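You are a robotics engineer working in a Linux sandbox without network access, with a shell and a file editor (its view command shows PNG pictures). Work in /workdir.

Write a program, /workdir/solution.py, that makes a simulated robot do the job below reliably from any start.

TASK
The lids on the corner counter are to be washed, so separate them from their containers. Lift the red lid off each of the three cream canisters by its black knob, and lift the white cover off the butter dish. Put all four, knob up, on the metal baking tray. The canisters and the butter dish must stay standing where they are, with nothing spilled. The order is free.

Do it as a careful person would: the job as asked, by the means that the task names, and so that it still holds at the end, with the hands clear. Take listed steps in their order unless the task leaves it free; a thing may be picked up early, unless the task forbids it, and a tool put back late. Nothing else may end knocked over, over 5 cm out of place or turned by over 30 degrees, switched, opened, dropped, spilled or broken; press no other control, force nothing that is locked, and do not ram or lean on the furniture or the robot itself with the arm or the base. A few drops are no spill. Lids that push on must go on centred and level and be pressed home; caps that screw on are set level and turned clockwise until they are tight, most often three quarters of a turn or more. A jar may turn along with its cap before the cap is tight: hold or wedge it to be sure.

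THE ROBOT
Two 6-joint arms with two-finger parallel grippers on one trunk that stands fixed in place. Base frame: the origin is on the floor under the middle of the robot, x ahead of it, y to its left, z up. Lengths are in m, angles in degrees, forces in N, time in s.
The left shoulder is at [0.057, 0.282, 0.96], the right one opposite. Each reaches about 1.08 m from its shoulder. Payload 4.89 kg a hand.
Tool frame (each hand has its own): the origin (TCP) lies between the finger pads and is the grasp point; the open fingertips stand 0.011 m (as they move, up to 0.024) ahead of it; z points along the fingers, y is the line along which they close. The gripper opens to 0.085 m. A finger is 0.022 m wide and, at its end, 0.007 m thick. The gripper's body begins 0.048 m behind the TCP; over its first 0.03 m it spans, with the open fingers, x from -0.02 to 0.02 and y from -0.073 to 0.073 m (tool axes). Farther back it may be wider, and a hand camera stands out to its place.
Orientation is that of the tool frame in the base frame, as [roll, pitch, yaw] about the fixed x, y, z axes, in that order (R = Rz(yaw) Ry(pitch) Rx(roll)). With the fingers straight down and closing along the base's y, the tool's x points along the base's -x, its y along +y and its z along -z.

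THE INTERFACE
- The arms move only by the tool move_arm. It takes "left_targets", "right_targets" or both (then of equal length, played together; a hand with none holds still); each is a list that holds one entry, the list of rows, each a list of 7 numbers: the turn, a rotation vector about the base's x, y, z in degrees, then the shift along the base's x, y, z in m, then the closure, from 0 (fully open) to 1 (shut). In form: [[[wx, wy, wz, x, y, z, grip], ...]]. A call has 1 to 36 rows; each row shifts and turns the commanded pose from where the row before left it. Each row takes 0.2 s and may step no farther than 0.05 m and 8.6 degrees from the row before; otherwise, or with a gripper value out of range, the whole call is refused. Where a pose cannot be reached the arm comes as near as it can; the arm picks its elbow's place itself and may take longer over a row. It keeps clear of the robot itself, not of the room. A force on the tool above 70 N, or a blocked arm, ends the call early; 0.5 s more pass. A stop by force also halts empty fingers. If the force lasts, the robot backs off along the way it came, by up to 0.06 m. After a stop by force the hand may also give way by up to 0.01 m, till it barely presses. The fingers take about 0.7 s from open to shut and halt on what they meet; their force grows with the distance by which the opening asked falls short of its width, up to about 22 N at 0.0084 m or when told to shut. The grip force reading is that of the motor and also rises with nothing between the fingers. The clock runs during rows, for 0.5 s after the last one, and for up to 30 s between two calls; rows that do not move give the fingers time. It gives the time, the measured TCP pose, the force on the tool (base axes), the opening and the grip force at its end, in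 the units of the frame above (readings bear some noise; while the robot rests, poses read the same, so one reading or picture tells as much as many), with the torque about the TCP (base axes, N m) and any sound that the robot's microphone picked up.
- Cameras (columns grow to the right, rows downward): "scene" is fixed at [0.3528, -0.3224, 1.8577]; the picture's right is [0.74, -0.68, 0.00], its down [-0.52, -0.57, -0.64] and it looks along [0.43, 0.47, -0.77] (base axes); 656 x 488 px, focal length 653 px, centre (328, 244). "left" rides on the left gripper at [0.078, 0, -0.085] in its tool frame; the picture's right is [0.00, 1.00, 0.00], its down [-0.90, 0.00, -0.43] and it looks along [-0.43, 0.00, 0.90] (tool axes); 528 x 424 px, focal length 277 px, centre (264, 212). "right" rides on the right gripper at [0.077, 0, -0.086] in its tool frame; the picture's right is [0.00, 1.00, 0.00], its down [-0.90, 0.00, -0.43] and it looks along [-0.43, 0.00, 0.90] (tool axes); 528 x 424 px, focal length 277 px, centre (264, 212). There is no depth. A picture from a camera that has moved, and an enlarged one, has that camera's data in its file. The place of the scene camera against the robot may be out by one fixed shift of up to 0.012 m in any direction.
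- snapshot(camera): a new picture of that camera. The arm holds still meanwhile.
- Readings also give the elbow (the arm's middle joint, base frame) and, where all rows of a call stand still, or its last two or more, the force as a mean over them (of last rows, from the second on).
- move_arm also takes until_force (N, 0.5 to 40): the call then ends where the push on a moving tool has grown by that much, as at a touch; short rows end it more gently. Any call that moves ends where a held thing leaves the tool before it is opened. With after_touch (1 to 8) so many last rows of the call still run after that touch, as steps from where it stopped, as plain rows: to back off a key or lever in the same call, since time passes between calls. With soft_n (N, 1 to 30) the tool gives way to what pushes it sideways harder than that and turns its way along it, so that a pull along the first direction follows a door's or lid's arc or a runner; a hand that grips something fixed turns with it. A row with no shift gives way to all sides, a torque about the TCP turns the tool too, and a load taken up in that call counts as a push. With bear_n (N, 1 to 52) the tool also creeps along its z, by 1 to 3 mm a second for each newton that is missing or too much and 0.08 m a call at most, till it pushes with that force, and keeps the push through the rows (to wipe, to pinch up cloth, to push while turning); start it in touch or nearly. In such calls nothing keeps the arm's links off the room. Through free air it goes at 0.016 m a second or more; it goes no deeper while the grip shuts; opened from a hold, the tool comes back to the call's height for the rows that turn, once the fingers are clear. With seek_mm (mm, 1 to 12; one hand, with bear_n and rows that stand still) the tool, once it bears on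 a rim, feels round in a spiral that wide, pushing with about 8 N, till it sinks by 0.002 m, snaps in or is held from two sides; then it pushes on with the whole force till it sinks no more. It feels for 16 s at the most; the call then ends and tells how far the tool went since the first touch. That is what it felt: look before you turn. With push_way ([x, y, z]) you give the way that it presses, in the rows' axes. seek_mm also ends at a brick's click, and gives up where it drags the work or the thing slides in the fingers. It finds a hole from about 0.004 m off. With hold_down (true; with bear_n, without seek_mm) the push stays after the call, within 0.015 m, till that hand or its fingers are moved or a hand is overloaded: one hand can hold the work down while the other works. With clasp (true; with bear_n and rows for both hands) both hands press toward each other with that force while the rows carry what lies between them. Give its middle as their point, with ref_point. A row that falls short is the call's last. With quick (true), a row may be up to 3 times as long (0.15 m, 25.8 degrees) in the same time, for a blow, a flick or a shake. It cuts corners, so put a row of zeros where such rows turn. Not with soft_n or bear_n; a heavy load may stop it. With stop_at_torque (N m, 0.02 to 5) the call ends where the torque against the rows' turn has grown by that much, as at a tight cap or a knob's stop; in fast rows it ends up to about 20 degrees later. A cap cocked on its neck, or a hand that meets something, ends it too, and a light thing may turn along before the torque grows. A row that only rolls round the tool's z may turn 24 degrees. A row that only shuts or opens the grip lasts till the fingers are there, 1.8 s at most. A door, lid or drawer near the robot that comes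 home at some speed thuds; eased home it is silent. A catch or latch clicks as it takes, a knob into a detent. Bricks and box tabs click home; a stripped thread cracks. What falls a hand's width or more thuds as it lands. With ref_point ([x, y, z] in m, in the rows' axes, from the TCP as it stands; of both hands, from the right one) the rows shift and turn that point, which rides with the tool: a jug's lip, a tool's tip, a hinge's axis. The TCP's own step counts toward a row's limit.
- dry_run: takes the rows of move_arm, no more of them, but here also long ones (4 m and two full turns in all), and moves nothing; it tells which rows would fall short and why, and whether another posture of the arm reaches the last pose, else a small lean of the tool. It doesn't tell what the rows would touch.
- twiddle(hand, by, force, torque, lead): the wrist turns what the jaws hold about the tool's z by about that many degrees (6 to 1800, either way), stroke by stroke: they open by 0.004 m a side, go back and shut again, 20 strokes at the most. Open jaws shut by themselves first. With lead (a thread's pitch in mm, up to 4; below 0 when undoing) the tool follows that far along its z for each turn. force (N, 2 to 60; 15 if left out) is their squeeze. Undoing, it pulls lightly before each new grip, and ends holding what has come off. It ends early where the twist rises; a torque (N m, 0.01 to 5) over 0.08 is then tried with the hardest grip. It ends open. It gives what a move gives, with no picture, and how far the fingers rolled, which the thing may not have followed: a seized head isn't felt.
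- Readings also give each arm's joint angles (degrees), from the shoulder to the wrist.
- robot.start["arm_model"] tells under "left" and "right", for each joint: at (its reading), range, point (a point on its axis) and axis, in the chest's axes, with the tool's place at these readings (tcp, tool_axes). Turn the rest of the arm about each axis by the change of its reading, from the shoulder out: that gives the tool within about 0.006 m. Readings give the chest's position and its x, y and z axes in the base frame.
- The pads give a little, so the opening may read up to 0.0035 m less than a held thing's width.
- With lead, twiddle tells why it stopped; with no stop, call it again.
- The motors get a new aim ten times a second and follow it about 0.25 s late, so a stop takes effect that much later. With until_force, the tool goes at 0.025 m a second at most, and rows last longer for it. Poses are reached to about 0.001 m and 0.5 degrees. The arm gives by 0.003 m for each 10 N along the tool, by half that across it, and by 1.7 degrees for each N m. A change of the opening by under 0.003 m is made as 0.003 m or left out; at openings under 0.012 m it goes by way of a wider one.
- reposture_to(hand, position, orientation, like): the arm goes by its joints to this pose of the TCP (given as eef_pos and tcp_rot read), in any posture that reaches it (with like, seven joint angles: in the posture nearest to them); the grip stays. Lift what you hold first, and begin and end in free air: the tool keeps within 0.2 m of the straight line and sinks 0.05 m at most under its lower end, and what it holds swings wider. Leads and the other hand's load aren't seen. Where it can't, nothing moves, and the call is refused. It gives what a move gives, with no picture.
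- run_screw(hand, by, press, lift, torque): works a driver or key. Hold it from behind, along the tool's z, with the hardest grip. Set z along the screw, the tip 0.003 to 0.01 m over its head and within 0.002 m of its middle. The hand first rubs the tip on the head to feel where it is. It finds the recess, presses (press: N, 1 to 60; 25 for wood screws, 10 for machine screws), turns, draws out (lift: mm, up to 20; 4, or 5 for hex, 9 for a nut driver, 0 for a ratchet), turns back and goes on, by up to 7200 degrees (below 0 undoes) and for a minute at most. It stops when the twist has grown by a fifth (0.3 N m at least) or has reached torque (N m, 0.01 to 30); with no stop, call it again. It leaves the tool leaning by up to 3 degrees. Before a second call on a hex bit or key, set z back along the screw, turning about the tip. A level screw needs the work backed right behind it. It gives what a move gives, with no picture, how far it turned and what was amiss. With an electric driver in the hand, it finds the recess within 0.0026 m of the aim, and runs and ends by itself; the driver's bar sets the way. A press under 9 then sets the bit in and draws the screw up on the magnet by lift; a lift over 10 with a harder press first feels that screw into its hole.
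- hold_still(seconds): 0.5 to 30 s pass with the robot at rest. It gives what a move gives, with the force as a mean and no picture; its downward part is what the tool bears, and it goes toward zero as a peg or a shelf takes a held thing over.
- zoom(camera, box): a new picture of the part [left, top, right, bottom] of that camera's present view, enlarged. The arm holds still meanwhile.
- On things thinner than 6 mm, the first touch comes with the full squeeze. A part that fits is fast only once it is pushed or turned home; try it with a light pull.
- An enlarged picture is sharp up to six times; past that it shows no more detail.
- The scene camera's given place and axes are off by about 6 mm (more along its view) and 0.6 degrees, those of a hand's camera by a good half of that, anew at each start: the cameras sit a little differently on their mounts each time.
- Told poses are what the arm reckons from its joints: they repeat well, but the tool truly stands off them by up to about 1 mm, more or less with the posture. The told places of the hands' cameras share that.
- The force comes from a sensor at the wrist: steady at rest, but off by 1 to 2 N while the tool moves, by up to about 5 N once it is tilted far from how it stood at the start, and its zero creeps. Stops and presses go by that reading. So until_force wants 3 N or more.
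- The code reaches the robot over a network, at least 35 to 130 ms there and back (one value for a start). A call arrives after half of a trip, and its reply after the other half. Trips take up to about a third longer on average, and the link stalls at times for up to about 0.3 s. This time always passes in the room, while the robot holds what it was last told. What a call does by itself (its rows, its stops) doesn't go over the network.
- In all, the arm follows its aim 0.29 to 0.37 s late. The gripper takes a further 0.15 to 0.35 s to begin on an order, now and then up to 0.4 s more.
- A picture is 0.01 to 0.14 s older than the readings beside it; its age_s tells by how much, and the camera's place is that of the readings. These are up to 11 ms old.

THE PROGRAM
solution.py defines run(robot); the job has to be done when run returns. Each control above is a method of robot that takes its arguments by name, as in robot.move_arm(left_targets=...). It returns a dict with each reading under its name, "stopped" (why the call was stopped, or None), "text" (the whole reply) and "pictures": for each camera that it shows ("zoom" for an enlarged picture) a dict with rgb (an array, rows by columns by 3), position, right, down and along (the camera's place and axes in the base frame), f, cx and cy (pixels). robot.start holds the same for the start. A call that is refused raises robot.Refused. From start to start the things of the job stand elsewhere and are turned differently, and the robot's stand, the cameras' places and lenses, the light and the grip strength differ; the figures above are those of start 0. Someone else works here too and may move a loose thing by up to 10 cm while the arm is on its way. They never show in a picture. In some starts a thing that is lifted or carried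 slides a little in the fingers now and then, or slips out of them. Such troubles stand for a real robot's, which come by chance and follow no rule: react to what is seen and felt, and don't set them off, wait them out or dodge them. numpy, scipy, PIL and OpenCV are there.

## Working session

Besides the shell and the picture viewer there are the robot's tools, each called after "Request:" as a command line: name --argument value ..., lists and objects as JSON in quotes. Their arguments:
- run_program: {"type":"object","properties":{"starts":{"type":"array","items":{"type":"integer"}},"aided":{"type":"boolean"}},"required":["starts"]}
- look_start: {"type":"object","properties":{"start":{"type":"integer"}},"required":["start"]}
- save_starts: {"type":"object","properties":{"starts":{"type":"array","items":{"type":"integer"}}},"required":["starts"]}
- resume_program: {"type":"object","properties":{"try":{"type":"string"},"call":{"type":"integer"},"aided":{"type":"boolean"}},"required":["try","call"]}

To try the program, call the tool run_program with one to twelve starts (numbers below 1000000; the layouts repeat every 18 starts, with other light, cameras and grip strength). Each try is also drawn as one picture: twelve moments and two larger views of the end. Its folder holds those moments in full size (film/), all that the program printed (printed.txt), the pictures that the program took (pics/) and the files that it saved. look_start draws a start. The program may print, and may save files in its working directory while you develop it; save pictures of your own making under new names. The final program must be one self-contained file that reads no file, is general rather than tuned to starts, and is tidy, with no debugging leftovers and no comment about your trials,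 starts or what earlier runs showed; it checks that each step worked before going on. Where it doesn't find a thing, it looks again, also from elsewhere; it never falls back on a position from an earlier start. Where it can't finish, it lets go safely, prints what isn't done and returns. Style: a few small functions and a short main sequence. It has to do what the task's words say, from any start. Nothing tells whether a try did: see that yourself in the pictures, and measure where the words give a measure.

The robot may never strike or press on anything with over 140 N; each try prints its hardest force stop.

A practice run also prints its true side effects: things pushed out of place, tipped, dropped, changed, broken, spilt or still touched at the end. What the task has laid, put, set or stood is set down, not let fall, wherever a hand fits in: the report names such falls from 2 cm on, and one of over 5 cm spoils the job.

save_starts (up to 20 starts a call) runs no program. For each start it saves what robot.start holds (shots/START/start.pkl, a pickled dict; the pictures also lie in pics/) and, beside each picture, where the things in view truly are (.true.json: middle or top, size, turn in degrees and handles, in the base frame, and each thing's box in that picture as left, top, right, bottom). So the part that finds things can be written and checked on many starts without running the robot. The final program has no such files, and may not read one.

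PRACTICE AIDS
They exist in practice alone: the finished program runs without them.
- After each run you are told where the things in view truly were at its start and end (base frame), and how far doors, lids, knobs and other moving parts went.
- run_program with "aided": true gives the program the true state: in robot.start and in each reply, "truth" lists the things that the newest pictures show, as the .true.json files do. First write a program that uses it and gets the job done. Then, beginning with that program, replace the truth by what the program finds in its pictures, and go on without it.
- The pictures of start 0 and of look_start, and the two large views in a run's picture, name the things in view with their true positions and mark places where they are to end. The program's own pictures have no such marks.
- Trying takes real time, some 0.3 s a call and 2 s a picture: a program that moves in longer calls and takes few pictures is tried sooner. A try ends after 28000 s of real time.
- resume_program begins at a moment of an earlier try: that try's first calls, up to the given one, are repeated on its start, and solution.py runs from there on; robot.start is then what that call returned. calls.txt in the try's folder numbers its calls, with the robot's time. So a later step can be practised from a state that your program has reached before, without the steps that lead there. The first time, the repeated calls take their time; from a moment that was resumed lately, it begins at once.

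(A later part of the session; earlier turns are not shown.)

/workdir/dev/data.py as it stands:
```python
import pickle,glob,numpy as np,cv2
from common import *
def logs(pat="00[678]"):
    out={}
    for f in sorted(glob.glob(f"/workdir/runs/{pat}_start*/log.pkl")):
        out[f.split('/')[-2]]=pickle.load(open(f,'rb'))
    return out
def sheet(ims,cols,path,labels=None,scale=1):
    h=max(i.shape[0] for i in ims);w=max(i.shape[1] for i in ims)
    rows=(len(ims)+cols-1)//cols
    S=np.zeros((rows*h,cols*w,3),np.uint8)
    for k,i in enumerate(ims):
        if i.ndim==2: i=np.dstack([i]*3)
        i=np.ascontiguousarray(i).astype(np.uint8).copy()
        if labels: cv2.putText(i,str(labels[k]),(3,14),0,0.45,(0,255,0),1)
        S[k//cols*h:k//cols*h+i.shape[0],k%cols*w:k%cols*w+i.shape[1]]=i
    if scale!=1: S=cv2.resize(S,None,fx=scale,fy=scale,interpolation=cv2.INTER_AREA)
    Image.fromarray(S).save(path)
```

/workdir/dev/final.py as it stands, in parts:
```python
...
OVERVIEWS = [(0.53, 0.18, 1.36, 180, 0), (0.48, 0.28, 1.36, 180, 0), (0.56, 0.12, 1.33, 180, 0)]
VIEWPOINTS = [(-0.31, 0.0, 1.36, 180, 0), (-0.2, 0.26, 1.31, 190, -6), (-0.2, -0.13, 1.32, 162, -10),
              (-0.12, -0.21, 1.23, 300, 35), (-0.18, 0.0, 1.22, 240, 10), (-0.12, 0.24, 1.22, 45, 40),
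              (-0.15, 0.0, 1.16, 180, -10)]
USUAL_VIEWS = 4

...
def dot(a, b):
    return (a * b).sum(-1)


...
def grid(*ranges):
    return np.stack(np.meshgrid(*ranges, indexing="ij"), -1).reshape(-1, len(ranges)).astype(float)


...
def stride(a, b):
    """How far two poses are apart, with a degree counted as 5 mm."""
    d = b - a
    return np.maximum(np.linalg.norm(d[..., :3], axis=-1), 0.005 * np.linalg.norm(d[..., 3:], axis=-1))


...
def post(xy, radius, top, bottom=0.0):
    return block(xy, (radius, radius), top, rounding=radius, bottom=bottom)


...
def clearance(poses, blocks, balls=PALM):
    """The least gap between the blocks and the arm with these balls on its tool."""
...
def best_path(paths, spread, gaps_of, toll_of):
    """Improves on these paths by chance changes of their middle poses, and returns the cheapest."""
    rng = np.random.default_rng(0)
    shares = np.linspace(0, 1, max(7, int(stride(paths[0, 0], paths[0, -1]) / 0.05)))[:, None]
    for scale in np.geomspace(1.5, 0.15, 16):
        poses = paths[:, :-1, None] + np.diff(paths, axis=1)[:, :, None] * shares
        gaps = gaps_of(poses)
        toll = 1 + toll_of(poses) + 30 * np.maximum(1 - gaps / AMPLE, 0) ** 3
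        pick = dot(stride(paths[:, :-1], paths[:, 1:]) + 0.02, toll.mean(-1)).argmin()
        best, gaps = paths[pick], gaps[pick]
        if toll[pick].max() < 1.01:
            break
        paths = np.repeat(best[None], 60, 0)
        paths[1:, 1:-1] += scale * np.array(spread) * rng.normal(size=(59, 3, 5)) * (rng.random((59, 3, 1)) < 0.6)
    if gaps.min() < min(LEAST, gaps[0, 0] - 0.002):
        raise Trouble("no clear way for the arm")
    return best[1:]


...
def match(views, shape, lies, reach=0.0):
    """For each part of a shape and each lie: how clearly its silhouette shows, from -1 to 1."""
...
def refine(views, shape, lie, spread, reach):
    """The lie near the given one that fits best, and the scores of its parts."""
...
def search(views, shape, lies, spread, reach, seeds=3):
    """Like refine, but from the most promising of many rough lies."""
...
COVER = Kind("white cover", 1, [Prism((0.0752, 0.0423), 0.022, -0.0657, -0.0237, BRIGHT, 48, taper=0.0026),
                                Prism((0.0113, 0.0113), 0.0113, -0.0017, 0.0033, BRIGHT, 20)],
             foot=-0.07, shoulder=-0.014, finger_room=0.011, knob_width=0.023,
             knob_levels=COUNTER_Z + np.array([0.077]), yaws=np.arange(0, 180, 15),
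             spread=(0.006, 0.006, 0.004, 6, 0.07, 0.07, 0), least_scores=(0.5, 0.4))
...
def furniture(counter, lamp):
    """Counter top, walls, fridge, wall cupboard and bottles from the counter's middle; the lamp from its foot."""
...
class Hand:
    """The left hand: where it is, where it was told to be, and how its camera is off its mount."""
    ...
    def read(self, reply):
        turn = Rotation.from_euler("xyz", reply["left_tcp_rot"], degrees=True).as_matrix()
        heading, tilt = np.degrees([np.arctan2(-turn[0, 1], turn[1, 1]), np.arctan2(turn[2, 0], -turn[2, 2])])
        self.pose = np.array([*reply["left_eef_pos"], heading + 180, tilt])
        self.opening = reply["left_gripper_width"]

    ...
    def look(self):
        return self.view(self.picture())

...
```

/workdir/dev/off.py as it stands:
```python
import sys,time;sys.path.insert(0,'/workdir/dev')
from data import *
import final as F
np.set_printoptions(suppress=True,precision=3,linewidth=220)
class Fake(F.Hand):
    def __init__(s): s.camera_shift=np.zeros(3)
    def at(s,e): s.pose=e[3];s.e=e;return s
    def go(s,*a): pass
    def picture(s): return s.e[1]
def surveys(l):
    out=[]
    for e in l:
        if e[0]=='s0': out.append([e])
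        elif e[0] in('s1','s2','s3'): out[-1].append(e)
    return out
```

```bash
cd /workdir/dev && python - <<'E'
s=open('final.py').read()
s=s.replace("""        pick = dot(stride(paths[:, :-1], paths[:, 1:]) + 0.02, toll.mean(-1)).argmin()
""","""        legs = 0.02 + stride(paths[:, :-1], paths[:, 1:]) + 0.0005 * np.abs(np.diff(paths[..., 3]))
        pick = dot(legs, toll.mean(-1)).argmin()
""")
open('final.py','w').write(s)
E
cat > wrap.py <<'E'


import pickle as _pk, builtins as _b
np.set_printoptions(suppress=True,precision=3,linewidth=250)
_T={};_LOG=[];_OPT=dict(drop=0,jolt=0)
def _log(*a):
    with open('log.txt','a') as f: _b.print(*a,file=f)
def print(*a): _log('PRINT',*a);_b.print(*a)
class _Spy:
    def __init__(s,r): s.r=r;s.start=r.start;s.Refused=r.Refused;s.note(r.start)
    def note(s,rep):
        for t in rep.get('truth',[]): _T[t['name']]=t
    def __getattr__(s,n):
        def f(**k):
            rep=getattr(s.r,n)(**k);s.note(rep)
            if n=='move_arm' and (rep['stopped'] or 'heard' in rep or k.get('until_force')): _log('   t',rep['t'],rep['left_eef_pos'],'F',rep['left_force'],'w',rep['left_gripper_width'],k.get('until_force'),str(rep['stopped'])[:70],rep.get('heard'))
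            return rep
        return f
def _err(lid):
    c=[t for n,t in _T.items() if 'lid' in n and ('butter' in n)==(lid.kind is COVER)]
    if not c: return str(lid.lie)
    t=min(c,key=lambda t:np.linalg.norm(t['handles'][0]-lid.lie[:3]))
    return f"{t['name'][:3]} {((lid.lie[:3]-t['handles'][0])*1000).round().astype(int)} lean {np.degrees(np.hypot(*lid.lie[4:6])):.0f}/{t['tilt']}"
_pic=Hand.picture
def _picture(s):
    p=_pic(s);_LOG.append(('p',dict(p),dict(_T),s.pose.copy(),s.opening,s.camera_shift.copy()));return p
Hand.picture=_picture
_ft=find_things
def find_things(scene,views):
    _LOG.append(('find',len(views),[c.copy() for c in scene.open_canisters],scene.counter));_ft(scene,views)
    tr=_T.get('baking tray')
    _log('FIND',len(views),'|'.join(_err(l) for l in scene.lids),'tray',scene.tray if scene.tray is None or not tr else ((scene.tray[:2]-tr['centre'][:2])*1000).round(),[c[:2] for c in scene.open_canisters])
_lc=look_closely
def look_closely(hand,lid,views):
    try: _lc(hand,lid,views)
    finally: _log('  CLOSE',_err(lid),match(views,lid.kind.shape,lid.lie[None])[:,0])
_pc=plan_carry
def plan_carry(scene,lid,take,put):
    p=_pc(scene,lid,take,put);_log('  TAKE',take,'PUT',put);_OPT['path']=p;return p
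_lo=lower
def lower(hand,level):
    _lo(hand,level);_log('  DOWN %.1f mm, w %.4f'%(1000*(hand.pose[2]-level),hand.opening))
_run=run
def run(robot):
    try: _run(_Spy(robot))
    finally: _pk.dump(_LOG,open('log.pkl','wb'))
E
cat final.py wrap.py > ../solution.py
```

```text
(no output)
```

Request:
run_program --starts '[27,37,54]' --aided true

```text
start 27: the program ran to its end; ended at 207 s after 86 calls; force stops 0; side effects: none; picture: runs/010_start27/film.png
truly, at the start (base frame, m): corn lid middle [0.68, 0.5, 1.056], turned 90.0 degrees; baking tray middle [0.675, 0.22, 0.919], turned -90.0 degrees; butter dish lid middle [0.941, -0.1, 0.954], turned -86.0 degrees; coffee lid middle [0.63, -0.05, 1.046], turned 90.0 degrees; popcorn lid middle [0.7, -0.18, 1.026], turned 90.0 degrees; corn canister middle [0.68, 0.5, 0.975], turned -90.0 degrees; coffee canister middle [0.63, -0.05, 0.97], turned -90.0 degrees; left fridge door middle [0.413, -0.504, 1.27], turned to 0.0 degrees (shut 0.0, open 110.0); popcorn canister middle [0.7, -0.18, 0.96], turned -90.0 degrees; desk lamp middle [0.925, 0.255, 1.091], turned -90.0 degrees
truly, at the end (base frame, m): corn lid middle [0.718, 0.324, 0.936], turned 90.0 degrees; baking tray middle [0.675, 0.22, 0.919], turned -90.0 degrees; butter dish lid middle [0.733, 0.145, 0.951], turned -91.0 degrees; coffee lid middle [0.622, 0.112, 0.936], turned 90.0 degrees; popcorn lid middle [0.62, 0.241, 0.936], turned 90.0 degrees; coffee canister middle [0.63, -0.05, 0.97], turned -90.0 degrees; popcorn canister middle [0.7, -0.18, 0.96], turned -90.0 degrees; desk lamp middle [0.925, 0.255, 1.091], turned -90.0 degrees; left fridge door middle [0.413, -0.504, 1.27], turned to 0.0 degrees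 (shut 0.0, open 110.0); butter dish middle [0.941, -0.1, 0.918], turned -86.0 degrees
truly, parts that move: left fridge door turns from 0 (shut) to 110 (open) degrees: 0 at the start, 0 to 0 on the way, 0 at the end; desk lamp switch turns from 0 (shut) to 50 (open) degrees: -0 at the start, -0 to -0 on the way, -0 at the end; corner right drawer slides from 0 (shut) to 345 (open) mm: 0 at the start, 0 to 0 on the way, 0 at the end; corner left drawer slides from 0 (shut) to 345 (open) mm: 0 at the start, 0 to 0 on the way, 0 at the end
All four lids lie on the tray, knob up.

start 37: the program ran to its end; ended at 182 s after 76 calls; force stops 0; side effects: none; picture: runs/010_start37/film.png
truly, at the start (base frame, m): corn lid middle [0.68, 0.45, 1.056], turned 90.0 degrees; baking tray middle [0.675, 0.17, 0.919], turned -90.0 degrees; butter dish lid middle [0.941, -0.15, 0.954], turned -86.0 degrees; coffee lid middle [0.63, -0.1, 1.046], turned 90.0 degrees; popcorn lid middle [0.7, -0.23, 1.026], turned 90.0 degrees; coffee canister middle [0.63, -0.1, 0.97], turned -90.0 degrees; left fridge door middle [0.413, -0.554, 1.27], turned to 0.0 degrees (shut 0.0, open 110.0); popcorn canister middle [0.7, -0.23, 0.96], turned -90.0 degrees
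truly, at the end (base frame, m): corn lid middle [0.722, 0.272, 0.936], turned 90.0 degrees; baking tray middle [0.675, 0.17, 0.919], turned -90.0 degrees; butter dish lid middle [0.736, 0.091, 0.951], turned -91.0 degrees; coffee lid middle [0.622, 0.058, 0.936], turned 90.0 degrees; popcorn lid middle [0.62, 0.187, 0.936], turned 90.0 degrees; coffee canister middle [0.63, -0.1, 0.97], turned -90.0 degrees; popcorn canister middle [0.7, -0.23, 0.96], turned -90.0 degrees; desk lamp middle [0.925, 0.205, 1.091], turned -90.0 degrees; butter dish middle [0.941, -0.15, 0.918], turned -86.0 degrees; desk lamp switch middle [0.865, 0.16, 0.948], turned to -0.0 degrees (shut 0.0, open 50.0); left fridge door middle [0.413, -0.554, 1.27], turned to 0.0 degrees (shut 0.0, open 110.0)
truly, parts that move: left fridge door turns from 0 (shut) to 110 (open) degrees: 0 at the start, 0 to 0 on the way, 0 at the end; desk lamp switch turns from 0 (shut) to 50 (open) degrees: -0 at the start, -0 to -0 on the way, -0 at the end; corner right drawer slides from 0 (shut) to 345 (open) mm: 0 at the start, 0 to 0 on the way, 0 at the end; corner left drawer slides from 0 (shut) to 345 (open) mm: 0 at the start, 0 to 0 on the way, 0 at the end
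Left out a viewpoint: no clear way for the arm
Left out a viewpoint: no clear way for the arm
Left out a viewpoint: no clear way for the arm
Left out a viewpoint: no clear way for the arm
Left out a viewpoint: no clear way for the arm
All four lids lie on the tray, knob up.

start 54: the program ran to its end; ended at 209 s after 86 calls; force stops 0; side effects: none; picture: runs/010_start54/film.png
truly, at the start (base frame, m): corn lid middle [0.68, 0.5, 1.056], turned 90.0 degrees; baking tray middle [0.625, 0.231, 0.919], turned -91.0 degrees; butter dish lid middle [0.941, -0.1, 0.954], turned -86.0 degrees; coffee lid middle [0.63, -0.05, 1.046], turned 90.0 degrees; popcorn lid middle [0.7, -0.18, 1.026], turned 90.0 degrees; left fridge door middle [0.413, -0.504, 1.27], turned to 0.0 degrees (shut 0.0, open 110.0); corn canister middle [0.68, 0.5, 0.975], turned -90.0 degrees; coffee canister middle [0.63, -0.05, 0.97], turned -90.0 degrees; desk lamp middle [0.925, 0.255, 1.091], turned -90.0 degrees
truly, at the end (base frame, m): corn lid middle [0.671, 0.338, 0.936], turned 90.0 degrees; baking tray middle [0.625, 0.231, 0.919], turned -91.0 degrees; butter dish lid middle [0.684, 0.154, 0.951], turned -91.0 degrees; coffee lid middle [0.571, 0.123, 0.936], turned 90.0 degrees; popcorn lid middle [0.57, 0.251, 0.936], turned 89.0 degrees; coffee canister middle [0.63, -0.05, 0.97], turned -90.0 degrees; popcorn canister middle [0.7, -0.18, 0.96], turned -90.0 degrees; desk lamp middle [0.925, 0.255, 1.091], turned -90.0 degrees; left fridge door middle [0.413, -0.504, 1.27], turned to 0.0 degrees (shut 0.0, open 110.0); butter dish middle [0.941, -0.1, 0.918], turned -86.0 degrees
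truly, parts that move: left fridge door turns from 0 (shut) to 110 (open) degrees: 0 at the start, 0 to 0 on the way, 0 at the end; desk lamp switch turns from 0 (shut) to 50 (open) degrees: -0 at the start, -0 to -0 on the way, -0 at the end; corner right drawer slides from 0 (shut) to 345 (open) mm: 0 at the start, 0 to 0 on the way, 0 at the end; corner left drawer slides from 0 (shut) to 345 (open) mm: 0 at the start, 0 to 0 on the way, 0 at the end
All four lids lie on the tray, knob up.
```

```bash
cd /workdir && cut -c1-230 runs/010_start37/log.txt; grep -h -e FIND -e DOWN -e CLOSE runs/010_start54/log.txt | cut -c1-200
```

```text
PRINT Left out a viewpoint: no clear way for the arm
FIND 3 cor [ 4  0 -8] lean 2/0|cof [ 1 -2  2] lean 0/0|pop [ 1 -2  1] lean 3/0|but [-4 -1 11] lean 2/0 tray [ 1. -4.] []
  CLOSE pop [ 1 -2 -3] lean 0/0 [0.72  0.693]
  CLOSE pop [ 0 -2  2] lean 1/0 [0.809 0.782]
  TAKE [  0.699  -0.23    1.052 300.     25.   ] PUT [  0.62    0.188   0.96  300.     25.042]
   t 27.7 [0.6993, -0.2287, 1.0517] F [0.5, 0.5, 0.5] w 0.0551 5 None None
   t 38.1 [0.6196, 0.1883, 0.9617] F [0.6, -0.1, 0.2] w 0.0267 3 stopped in row 13 (left hand): the force on the tool changed by as muc None
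  DOWN 1.8 mm, w 0.0267
PRINT Left out a viewpoint: no clear way for the arm
FIND 3 pop [ 2 -4 -2] lean 1/0|cof [ 1 -3  1] lean 1/0|cor [  5   1 -10] lean 2/0|but [-3 -1 10] lean 2/0 tray [ 1. -4.] [array([ 0.7  , -0.232])]
  CLOSE cof [ 2  0 -6] lean 1/0 [0.724 0.709]
  CLOSE cof [ 1  0 -5] lean 1/0 [0.817 0.723]
  TAKE [  0.632  -0.099   1.065 255.     20.   ] PUT [  0.624   0.06    0.96  255.     18.659]
   t 70.7 [0.6311, -0.0974, 1.0653] F [-0.2, -0.2, 0.3] w 0.0551 5 None None
   t 78.6 [0.6232, 0.0612, 0.9573] F [0.2, 0.1, -0.3] w 0.0273 3 stopped in row 14 (left hand): the force on the tool changed by as muc None
  DOWN -2.5 mm, w 0.0273
PRINT Left out a viewpoint: no clear way for the arm
FIND 3 cof [ 1 -3  1] lean 1/0|pop [ 2 -4 -2] lean 0/0|cor [ 4  0 -8] lean 2/0|but [-4 -1 10] lean 2/0 tray [ 2. -4.] [array([ 0.7  , -0.232]), array([ 0.631, -0.1  ])]
  CLOSE cor [ 1  0 -4] lean 1/0 [0.712 0.709]
  CLOSE cor [ 2 -1 -2] lean 1/0 [0.798 0.786]
  TAKE [ 0.681  0.447  1.078 70.    25.   ] PUT [ 0.721  0.269  0.96  70.    25.728]
   t 115.4 [0.6812, 0.4482, 1.0785] F [-1.0, 0.4, 1.9] w 0.0551 5 None None
   t 123.7 [0.722, 0.2701, 0.9585] F [-1.3, 0.1, 3.2] w 0.0273 3 stopped in row 14 (left hand): the force on the tool changed by as muc None
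  DOWN -1.4 mm, w 0.0273
PRINT Left out a viewpoint: no clear way for the arm
FIND 3 cof [ 1 -2  0] lean 0/0|pop [ 1 -4 -2] lean 1/0|cor [ 3 -4 -4] lean 0/0|but [-3 -1  9] lean 2/0 tray [ 1. -3.] [array([ 0.7  , -0.232]), array([ 0.631, -0.1  ]), array([0.682, 0.449])]
  CLOSE but [0 0 2] lean 0/0 [0.734 0.678]
  CLOSE but [0 0 2] lean 0/0 [0.799 0.758]
  TAKE [  0.933  -0.139   0.997 305.     60.   ] PUT [  0.73    0.104   0.993 300.239  60.071]
   t 157.1 [0.9317, -0.1385, 0.9977] F [-0.2, 1.0, 0.5] w 0.0551 5 None None
   t 165.7 [0.7291, 0.1042, 0.9949] F [0.4, 1.0, 1.0] w 0.0232 3 stopped in row 13 (left hand): the force on the tool changed by as muc None
  DOWN 1.8 mm, w 0.0232
PRINT Left out a viewpoint: no clear way for the arm
FIND 3 cof [ 1 -3  1] lean 1/0|pop [ 2 -4 -2] lean 1/0|cor [ 4 -4 -5] lean 0/0|but [ 0 -3  2] lean 1/0 tray [ 2. -3.] [array([ 0.7  , -0.232]), array([ 0.631, -0.1  ]), array([0.682, 0.449])]
PRINT All four lids lie on the tray, knob up.
FIND 4 cof [-1 -1 -2] lean 1/0|pop [-1 -2 -4] lean 2/0|cor [ 1  1 -5] lean 1/0|but [-4 -1  2] lean 4/0 tray [-1. -0.] []
  CLOSE pop [-1  0 -3] lean 0/0 [0.709 0.685]
  CLOSE pop [-2  0 -1] lean 0/0 [0.798 0.769]
  DOWN -0.3 mm, w 0.0273
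FIND 4 cof [-1  0 -2] lean 0/0|pop [-1  0 -1] lean 0/0|cor [ 2  2 -6] lean 1/0|but [-4  0  2] lean 3/0 tray [-0. -0.] [array([ 0.698, -0.18 ])]
  CLOSE cof [-1  1 -9] lean 1/0 [0.717 0.701]
  CLOSE cof [-2  0 -1] lean 0/0 [0.808 0.754]
  DOWN -0.5 mm, w 0.0273
FIND 4 cof [-1  1 -2] lean 1/0|pop [-2  0 -1] lean 0/0|cor [ 1  1 -5] lean 2/0|but [-4 -1  2] lean 2/0 tray [-1. -0.] [array([ 0.698, -0.18 ]), array([ 0.628, -0.05 ])]
  CLOSE cor [-1 -1 -7] lean 0/0 [0.703 0.704]
  CLOSE cor [-1 -2 -6] lean 1/0 [0.785 0.777]
  DOWN -3.9 mm, w 0.0267
FIND 4 cor [-1  0 -1] lean 0/0|cof [-1  1 -2] lean 1/0|pop [-2  0 -1] lean 0/0|but [-4 -1  2] lean 3/0 tray [-1. -0.] [array([ 0.698, -0.18 ]), array([ 0.628, -0.05 ]), array([0.679, 0.498])]
  CLOSE but [-3  0  1] lean 1/0 [0.718 0.64 ]
  CLOSE but [-2  0  0] lean 0/0 [0.813 0.719]
  DOWN -0.6 mm, w 0.0231
FIND 4 cor [-1  0 -1] lean 0/0|cof [-2  1 -2] lean 0/0|pop [-1  0 -1] lean 0/0|but [-3 -1 -1] lean 1/0 tray [-1. -0.] [array([ 0.698, -0.18 ]), array([ 0.628, -0.05 ]), array([0.679, 0.498])]
```

View /workdir/runs/010_start37/film.png

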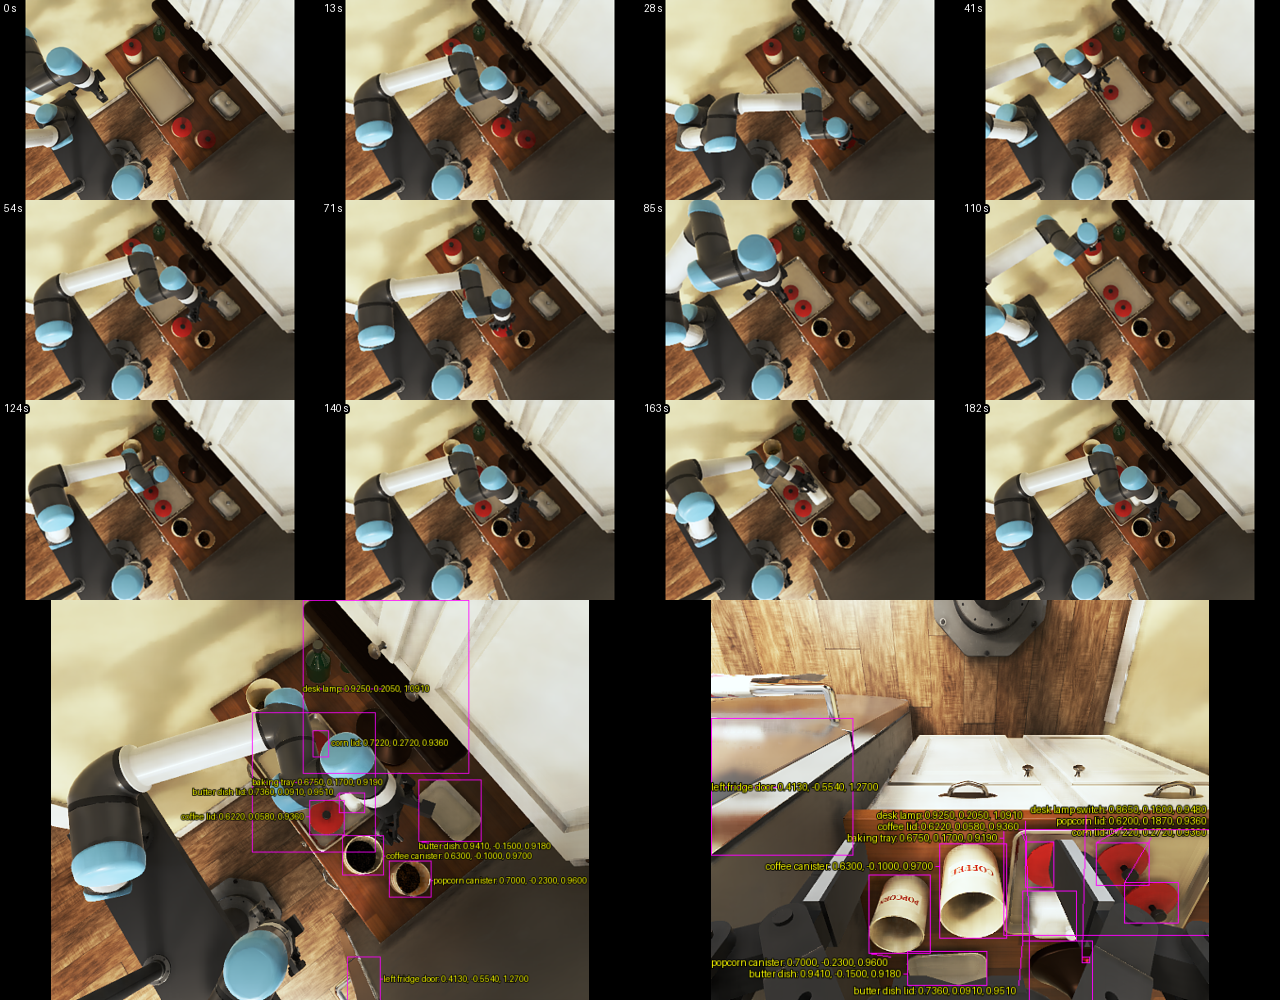

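```bash
cd /workdir/dev && python - <<'E'
s=open('final.py').read()
i=s.index('VIEWPOINTS = ');j=s.index('USUAL_VIEWS = ')
s=s[:i]+"""VIEWPOINTS = [(-0.12, -0.21, 1.23, 300, 35), (-0.18, -0.08, 1.31, 160, -10), (-0.2, 0.26, 1.31, 190, -6),
              (-0.31, 0.0, 1.36, 180, 0), (-0.18, 0.0, 1.22, 240, 10), (-0.15, 0.22, 1.22, 45, 40),
              (-0.15, 0.0, 1.2, 180, -10)]
"""+s[j:]
open('final.py','w').write(s)
from off import *
for dy in (0,-.05):
  c=np.array([.838,.181+dy,.91,0,0,0,0]);B=F.furniture(c,np.array([.925,.21+dy]))+[F.post((.38,-.06),.1,3,1.16)]
  print(F.clearance(np.array(F.VIEWPOINTS,float)+[*c[:2],0,0,0],B,np.vstack([F.PALM,F.FINGERS])),F.clearance(np.array(F.OVERVIEWS,float),B))
E
cp final.py ../solution.py
```

```text
[0.052 0.064 0.04  0.084 0.077 0.087 0.09 ] [0.083 0.148 0.07 ]
[0.052 0.037 0.028 0.064 0.077 0.087 0.09 ] [0.083 0.113 0.07 ]
```

Request:
run_program --starts '[100,101,102,108,109,111]'

```text
start 100: the program ran to its end; ended at 207 s after 86 calls; force stops 0; side effects: none; picture: runs/011_start100/film.png
truly, at the start (base frame, m): corn lid middle [0.68, 0.5, 1.056], turned 90.0 degrees; baking tray middle [0.675, 0.22, 0.919], turned -90.0 degrees; butter dish lid middle [0.941, -0.1, 0.954], turned -86.0 degrees; coffee lid middle [0.63, -0.05, 1.046], turned 90.0 degrees; popcorn lid middle [0.7, -0.18, 1.026], turned 90.0 degrees; coffee canister middle [0.63, -0.05, 0.97], turned -90.0 degrees; left fridge door middle [0.413, -0.504, 1.27], turned to 0.0 degrees (shut 0.0, open 110.0); popcorn canister middle [0.7, -0.18, 0.96], turned -90.0 degrees
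truly, at the end (base frame, m): corn lid middle [0.719, 0.326, 0.936], turned 90.0 degrees; baking tray middle [0.675, 0.22, 0.919], turned -90.0 degrees; butter dish lid middle [0.737, 0.145, 0.951], turned -90.0 degrees; coffee lid middle [0.624, 0.113, 0.936], turned 90.0 degrees; popcorn lid middle [0.62, 0.242, 0.936], turned 91.0 degrees; coffee canister middle [0.63, -0.05, 0.97], turned -90.0 degrees; left fridge door middle [0.413, -0.504, 1.27], turned to 0.0 degrees (shut 0.0, open 110.0); popcorn canister middle [0.7, -0.18, 0.96], turned -90.0 degrees
truly, parts that move: left fridge door turns from 0 (shut) to 110 (open) degrees: 0 at the start, 0 to 0 on the way, 0 at the end; desk lamp switch turns from 0 (shut) to 50 (open) degrees: -0 at the start, -0 to -0 on the way, -0 at the end; corner right drawer slides from 0 (shut) to 345 (open) mm: 0 at the start, 0 to 0 on the way, 0 at the end; corner left drawer slides from 0 (shut) to 345 (open) mm: 0 at the start, 0 to 0 on the way, 0 at the end
All four lids lie on the tray, knob up.

start 101: the program ran to its end; ended at 206 s after 86 calls; force stops 0; side effects: none; picture: runs/011_start101/film.png
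truly, at the start (base frame, m): corn lid middle [0.68, 0.5, 1.056], turned 90.0 degrees; baking tray middle [0.675, 0.22, 0.919], turned -90.0 degrees; butter dish lid middle [0.941, -0.1, 0.954], turned -86.0 degrees; coffee lid middle [0.63, -0.05, 1.046], turned 90.0 degrees; popcorn lid middle [0.7, -0.18, 1.026], turned 90.0 degrees; corn canister middle [0.68, 0.5, 0.975], turned -90.0 degrees; coffee canister middle [0.63, -0.05, 0.97], turned -90.0 degrees; left fridge door middle [0.413, -0.504, 1.27], turned to 0.0 degrees (shut 0.0, open 110.0); popcorn canister middle [0.7, -0.18, 0.96], turned -90.0 degrees
truly, at the end (base frame, m): corn lid middle [0.719, 0.33, 0.936], turned 90.0 degrees; baking tray middle [0.675, 0.22, 0.919], turned -90.0 degrees; butter dish lid middle [0.736, 0.15, 0.951], turned -89.0 degrees; coffee lid middle [0.623, 0.117, 0.936], turned 90.0 degrees; popcorn lid middle [0.618, 0.243, 0.936], turned 90.0 degrees; coffee canister middle [0.63, -0.05, 0.97], turned -90.0 degrees; left fridge door middle [0.413, -0.504, 1.27], turned to 0.0 degrees (shut 0.0, open 110.0); popcorn canister middle [0.7, -0.181, 0.96], turned -90.0 degrees
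truly, parts that move: left fridge door turns from 0 (shut) to 110 (open) degrees: 0 at the start, 0 to 0 on the way, 0 at the end; desk lamp switch turns from 0 (shut) to 50 (open) degrees: -0 at the start, -0 to -0 on the way, -0 at the end; corner right drawer slides from 0 (shut) to 345 (open) mm: 0 at the start, 0 to 0 on the way, 0 at the end; corner left drawer slides from 0 (shut) to 345 (open) mm: 0 at the start, 0 to 0 on the way, 0 at the end
All four lids lie on the tray, knob up.

start 102: the program ran to its end; ended at 205 s after 86 calls; force stops 0; side effects: none; picture: runs/011_start102/film.png
truly, at the start (base frame, m): corn lid middle [0.68, 0.5, 1.056], turned 90.0 degrees; baking tray middle [0.675, 0.22, 0.919], turned -90.0 degrees; butter dish lid middle [0.941, -0.1, 0.954], turned -86.0 degrees; coffee lid middle [0.63, -0.05, 1.046], turned 90.0 degrees; popcorn lid middle [0.7, -0.18, 1.026], turned 90.0 degrees; left fridge door middle [0.413, -0.504, 1.27], turned to 0.0 degrees (shut 0.0, open 110.0); coffee canister middle [0.63, -0.05, 0.97], turned -90.0 degrees; corn canister middle [0.68, 0.5, 0.975], turned -90.0 degrees; popcorn canister middle [0.7, -0.18, 0.96], turned -90.0 degrees
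truly, at the end (base frame, m): corn lid middle [0.72, 0.327, 0.936], turned 90.0 degrees; baking tray middle [0.675, 0.22, 0.919], turned -90.0 degrees; butter dish lid middle [0.736, 0.143, 0.951], turned -91.0 degrees; coffee lid middle [0.622, 0.112, 0.936], turned 90.0 degrees; popcorn lid middle [0.619, 0.24, 0.936], turned 90.0 degrees; left fridge door middle [0.413, -0.504, 1.27], turned to 0.0 degrees (shut 0.0, open 110.0); coffee canister middle [0.63, -0.05, 0.97], turned -90.0 degrees; popcorn canister middle [0.699, -0.18, 0.96], turned -90.0 degrees
truly, parts that move: left fridge door turns from 0 (shut) to 110 (open) degrees: 0 at the start, 0 to 0 on the way, 0 at the end; desk lamp switch turns from 0 (shut) to 50 (open) degrees: -0 at the start, -0 to -0 on the way, -0 at the end; corner right drawer slides from 0 (shut) to 345 (open) mm: 0 at the start, 0 to 0 on the way, 0 at the end; corner left drawer slides from 0 (shut) to 345 (open) mm: 0 at the start, 0 to 0 on the way, 0 at the end
All four lids lie on the tray, knob up.

start 108: the program ran to its end; ended at 218 s after 86 calls; force stops 0; side effects: none; picture: runs/011_start108/film.png
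truly, at the start (base frame, m): corn lid middle [0.68, 0.5, 1.056], turned 90.0 degrees; baking tray middle [0.625, 0.231, 0.919], turned -91.0 degrees; butter dish lid middle [0.941, -0.1, 0.954], turned -86.0 degrees; coffee lid middle [0.63, -0.05, 1.046], turned 90.0 degrees; popcorn lid middle [0.7, -0.18, 1.026], turned 90.0 degrees; left fridge door middle [0.413, -0.504, 1.27], turned to 0.0 degrees (shut 0.0, open 110.0); corn canister middle [0.68, 0.5, 0.975], turned -90.0 degrees; coffee canister middle [0.63, -0.05, 0.97], turned -90.0 degrees; desk lamp middle [0.925, 0.255, 1.091], turned -90.0 degrees
truly, at the end (base frame, m): corn lid middle [0.663, 0.332, 0.936], turned 90.0 degrees; baking tray middle [0.625, 0.231, 0.919], turned -91.0 degrees; butter dish lid middle [0.681, 0.154, 0.951], turned -91.0 degrees; coffee lid middle [0.565, 0.121, 0.936], turned 91.0 degrees; popcorn lid middle [0.562, 0.249, 0.936], turned 90.0 degrees; left fridge door middle [0.413, -0.504, 1.27], turned to 0.0 degrees (shut 0.0, open 110.0); coffee canister middle [0.63, -0.05, 0.97], turned -90.0 degrees
truly, parts that move: left fridge door turns from 0 (shut) to 110 (open) degrees: 0 at the start, 0 to 0 on the way, 0 at the end; desk lamp switch turns from 0 (shut) to 50 (open) degrees: -0 at the start, -0 to -0 on the way, -0 at the end; corner right drawer slides from 0 (shut) to 345 (open) mm: 0 at the start, 0 to 0 on the way, 0 at the end; corner left drawer slides from 0 (shut) to 345 (open) mm: 0 at the start, 0 to 0 on the way, 0 at the end
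All four lids lie on the tray, knob up.

start 109: the program ran to its end; ended at 208 s after 86 calls; force stops 0; side effects: none; picture: runs/011_start109/film.png
truly, at the start (base frame, m): corn lid middle [0.68, 0.45, 1.056], turned 90.0 degrees; baking tray middle [0.675, 0.17, 0.919], turned -90.0 degrees; butter dish lid middle [0.941, -0.15, 0.954], turned -86.0 degrees; coffee lid middle [0.63, -0.1, 1.046], turned 90.0 degrees; popcorn lid middle [0.7, -0.23, 1.026], turned 90.0 degrees; corn canister middle [0.68, 0.45, 0.975], turned -90.0 degrees; desk lamp middle [0.924, 0.205, 1.091], turned -90.0 degrees; coffee canister middle [0.63, -0.1, 0.97], turned -90.0 degrees; desk lamp switch middle [0.865, 0.16, 0.948], turned to -0.0 degrees (shut 0.0, open 50.0); left fridge door middle [0.413, -0.554, 1.27], turned to 0.0 degrees (shut 0.0, open 110.0); popcorn canister middle [0.7, -0.23, 0.96], turned -90.0 degrees; old green bottle middle [0.901, 0.48, 0.985], turned -90.0 degrees; corner left drawer middle [0.711, 0.359, 0.773], slid to 0.0 (shut 0.0, open 0.345)
truly, at the end (base frame, m): corn lid middle [0.721, 0.281, 0.936], turned 90.0 degrees; baking tray middle [0.675, 0.17, 0.919], turned -90.0 degrees; butter dish lid middle [0.737, 0.094, 0.951], turned -90.0 degrees; coffee lid middle [0.625, 0.062, 0.936], turned 90.0 degrees; popcorn lid middle [0.621, 0.19, 0.936], turned 90.0 degrees; coffee canister middle [0.63, -0.1, 0.97], turned -90.0 degrees; left fridge door middle [0.413, -0.554, 1.27], turned to 0.0 degrees (shut 0.0, open 110.0); popcorn canister middle [0.7, -0.23, 0.96], turned -90.0 degrees
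truly, parts that move: desk lamp switch turns from 0 (shut) to 50 (open) degrees: -0 at the start, -0 to -0 on the way, -0 at the end; left fridge door turns from 0 (shut) to 110 (open) degrees: 0 at the start, 0 to 0 on the way, 0 at the end; corner left drawer slides from 0 (shut) to 345 (open) mm: 0 at the start, 0 to 0 on the way, 0 at the end; corner right drawer slides from 0 (shut) to 345 (open) mm: 0 at the start, 0 to 0 on the way, 0 at the end
All four lids lie on the tray, knob up.

start 111: the program ran to its end; ended at 215 s after 85 calls; force stops 0; side effects: none; picture: runs/011_start111/film.png
truly, at the start (base frame, m): corn lid middle [0.68, 0.45, 1.056], turned 90.0 degrees; baking tray middle [0.675, 0.17, 0.919], turned -90.0 degrees; butter dish lid middle [0.941, -0.15, 0.954], turned -86.0 degrees; coffee lid middle [0.63, -0.1, 1.046], turned 90.0 degrees; popcorn lid middle [0.7, -0.23, 1.026], turned 90.0 degrees; corn canister middle [0.68, 0.45, 0.975], turned -90.0 degrees; coffee canister middle [0.63, -0.1, 0.97], turned -90.0 degrees; desk lamp middle [0.924, 0.205, 1.091], turned -90.0 degrees
truly, at the end (base frame, m): corn lid middle [0.719, 0.273, 0.936], turned 89.0 degrees; baking tray middle [0.675, 0.17, 0.919], turned -90.0 degrees; butter dish lid middle [0.729, 0.092, 0.951], turned -87.0 degrees; coffee lid middle [0.623, 0.059, 0.936], turned 90.0 degrees; popcorn lid middle [0.619, 0.19, 0.936], turned 87.0 degrees; coffee canister middle [0.63, -0.1, 0.97], turned -90.0 degrees
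truly, parts that move: desk lamp switch turns from 0 (shut) to 50 (open) degrees: -0 at the start, -0 to -0 on the way, -0 at the end; corner right drawer slides from 0 (shut) to 345 (open) mm: 0 at the start, 0 to 0 on the way, 0 at the end; corner left drawer slides from 0 (shut) to 345 (open) mm: 0 at the start, 0 to 0 on the way, 0 at the end
Looking again: stopped in row 16 (left hand): the held thing left the tool; the commanded pose is now the measured one
All four lids lie on the tray, knob up.
```

```bash
cd /workdir/dev && cat > t12.py <<'E'
from off import *
FM=pickle.load(open('fmounts.pkl','rb'))
L={**logs('007'),**logs('008'),**logs('009')};rng=np.random.default_rng(0);R={}
for k,l in L.items():
  for e in l:
    if not e[0].startswith('hover'): continue
    t=e[2][e[0][6:]];kind=F.COVER if 'butter' in e[0] else F.RED_LID
    if kind is F.RED_LID and rng.random()<.6: continue
    h=Fake().at(e);h.camera_shift=FM[k];V=[h.look()]
    true=np.array([*t['handles'][0],t['yaw'],0,0,0 if kind is F.COVER else t['size'][0]/2-.054])
    for mag in (.01,.018,.026):
        d=rng.normal(size=3);g=true+[*(d/np.linalg.norm(d)*mag),rng.normal()*5*(kind is F.COVER),*rng.normal(size=2)*.04,rng.normal()*.002*(kind is F.RED_LID)]
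        for m in ('refine','search'):
            if m=='refine': lie,s=F.refine(V,kind.shape,g,kind.spread,.007)
            else: lie,s=F.search(V,kind.shape,g+F.grid(*[np.arange(-.03,.031,.005)]*3,*[[0]]*4),kind.spread,.005,seeds=4)
            ok=np.all(s>=kind.least_scores);err=np.linalg.norm(lie[:3]-true[:3])
            R.setdefault((kind.name,mag,m),[]).append((ok,ok and err>.012,err*1000 if ok else np.nan))
for k,v in sorted(R.items()): v=np.array(v);print(k,len(v),'ok',v[:,0].sum(),'wrong',v[:,1].sum(),np.nanmean(v[:,2]).round(1),np.nanmax(v[:,2]).round(1))
E
python t12.py
```

```text
('red lid', 0.01, 'refine') 35 ok 35.0 wrong 0.0 4.4 10.4
('red lid', 0.01, 'search') 35 ok 35.0 wrong 1.0 5.3 13.8
('red lid', 0.018, 'refine') 35 ok 35.0 wrong 0.0 4.3 8.6
('red lid', 0.018, 'search') 35 ok 35.0 wrong 2.0 5.4 13.1
('red lid', 0.026, 'refine') 35 ok 35.0 wrong 0.0 5.2 11.6
('red lid', 0.026, 'search') 35 ok 35.0 wrong 1.0 5.2 13.6
('white cover', 0.01, 'refine') 30 ok 29.0 wrong 0.0 2.3 3.8
('white cover', 0.01, 'search') 30 ok 29.0 wrong 0.0 2.4 4.9
('white cover', 0.018, 'refine') 30 ok 29.0 wrong 0.0 2.6 8.5
('white cover', 0.018, 'search') 30 ok 30.0 wrong 0.0 2.3 3.9
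('white cover', 0.026, 'refine') 30 ok 8.0 wrong 2.0 6.8 15.0
('white cover', 0.026, 'search') 30 ok 30.0 wrong 0.0 2.4 3.8
```

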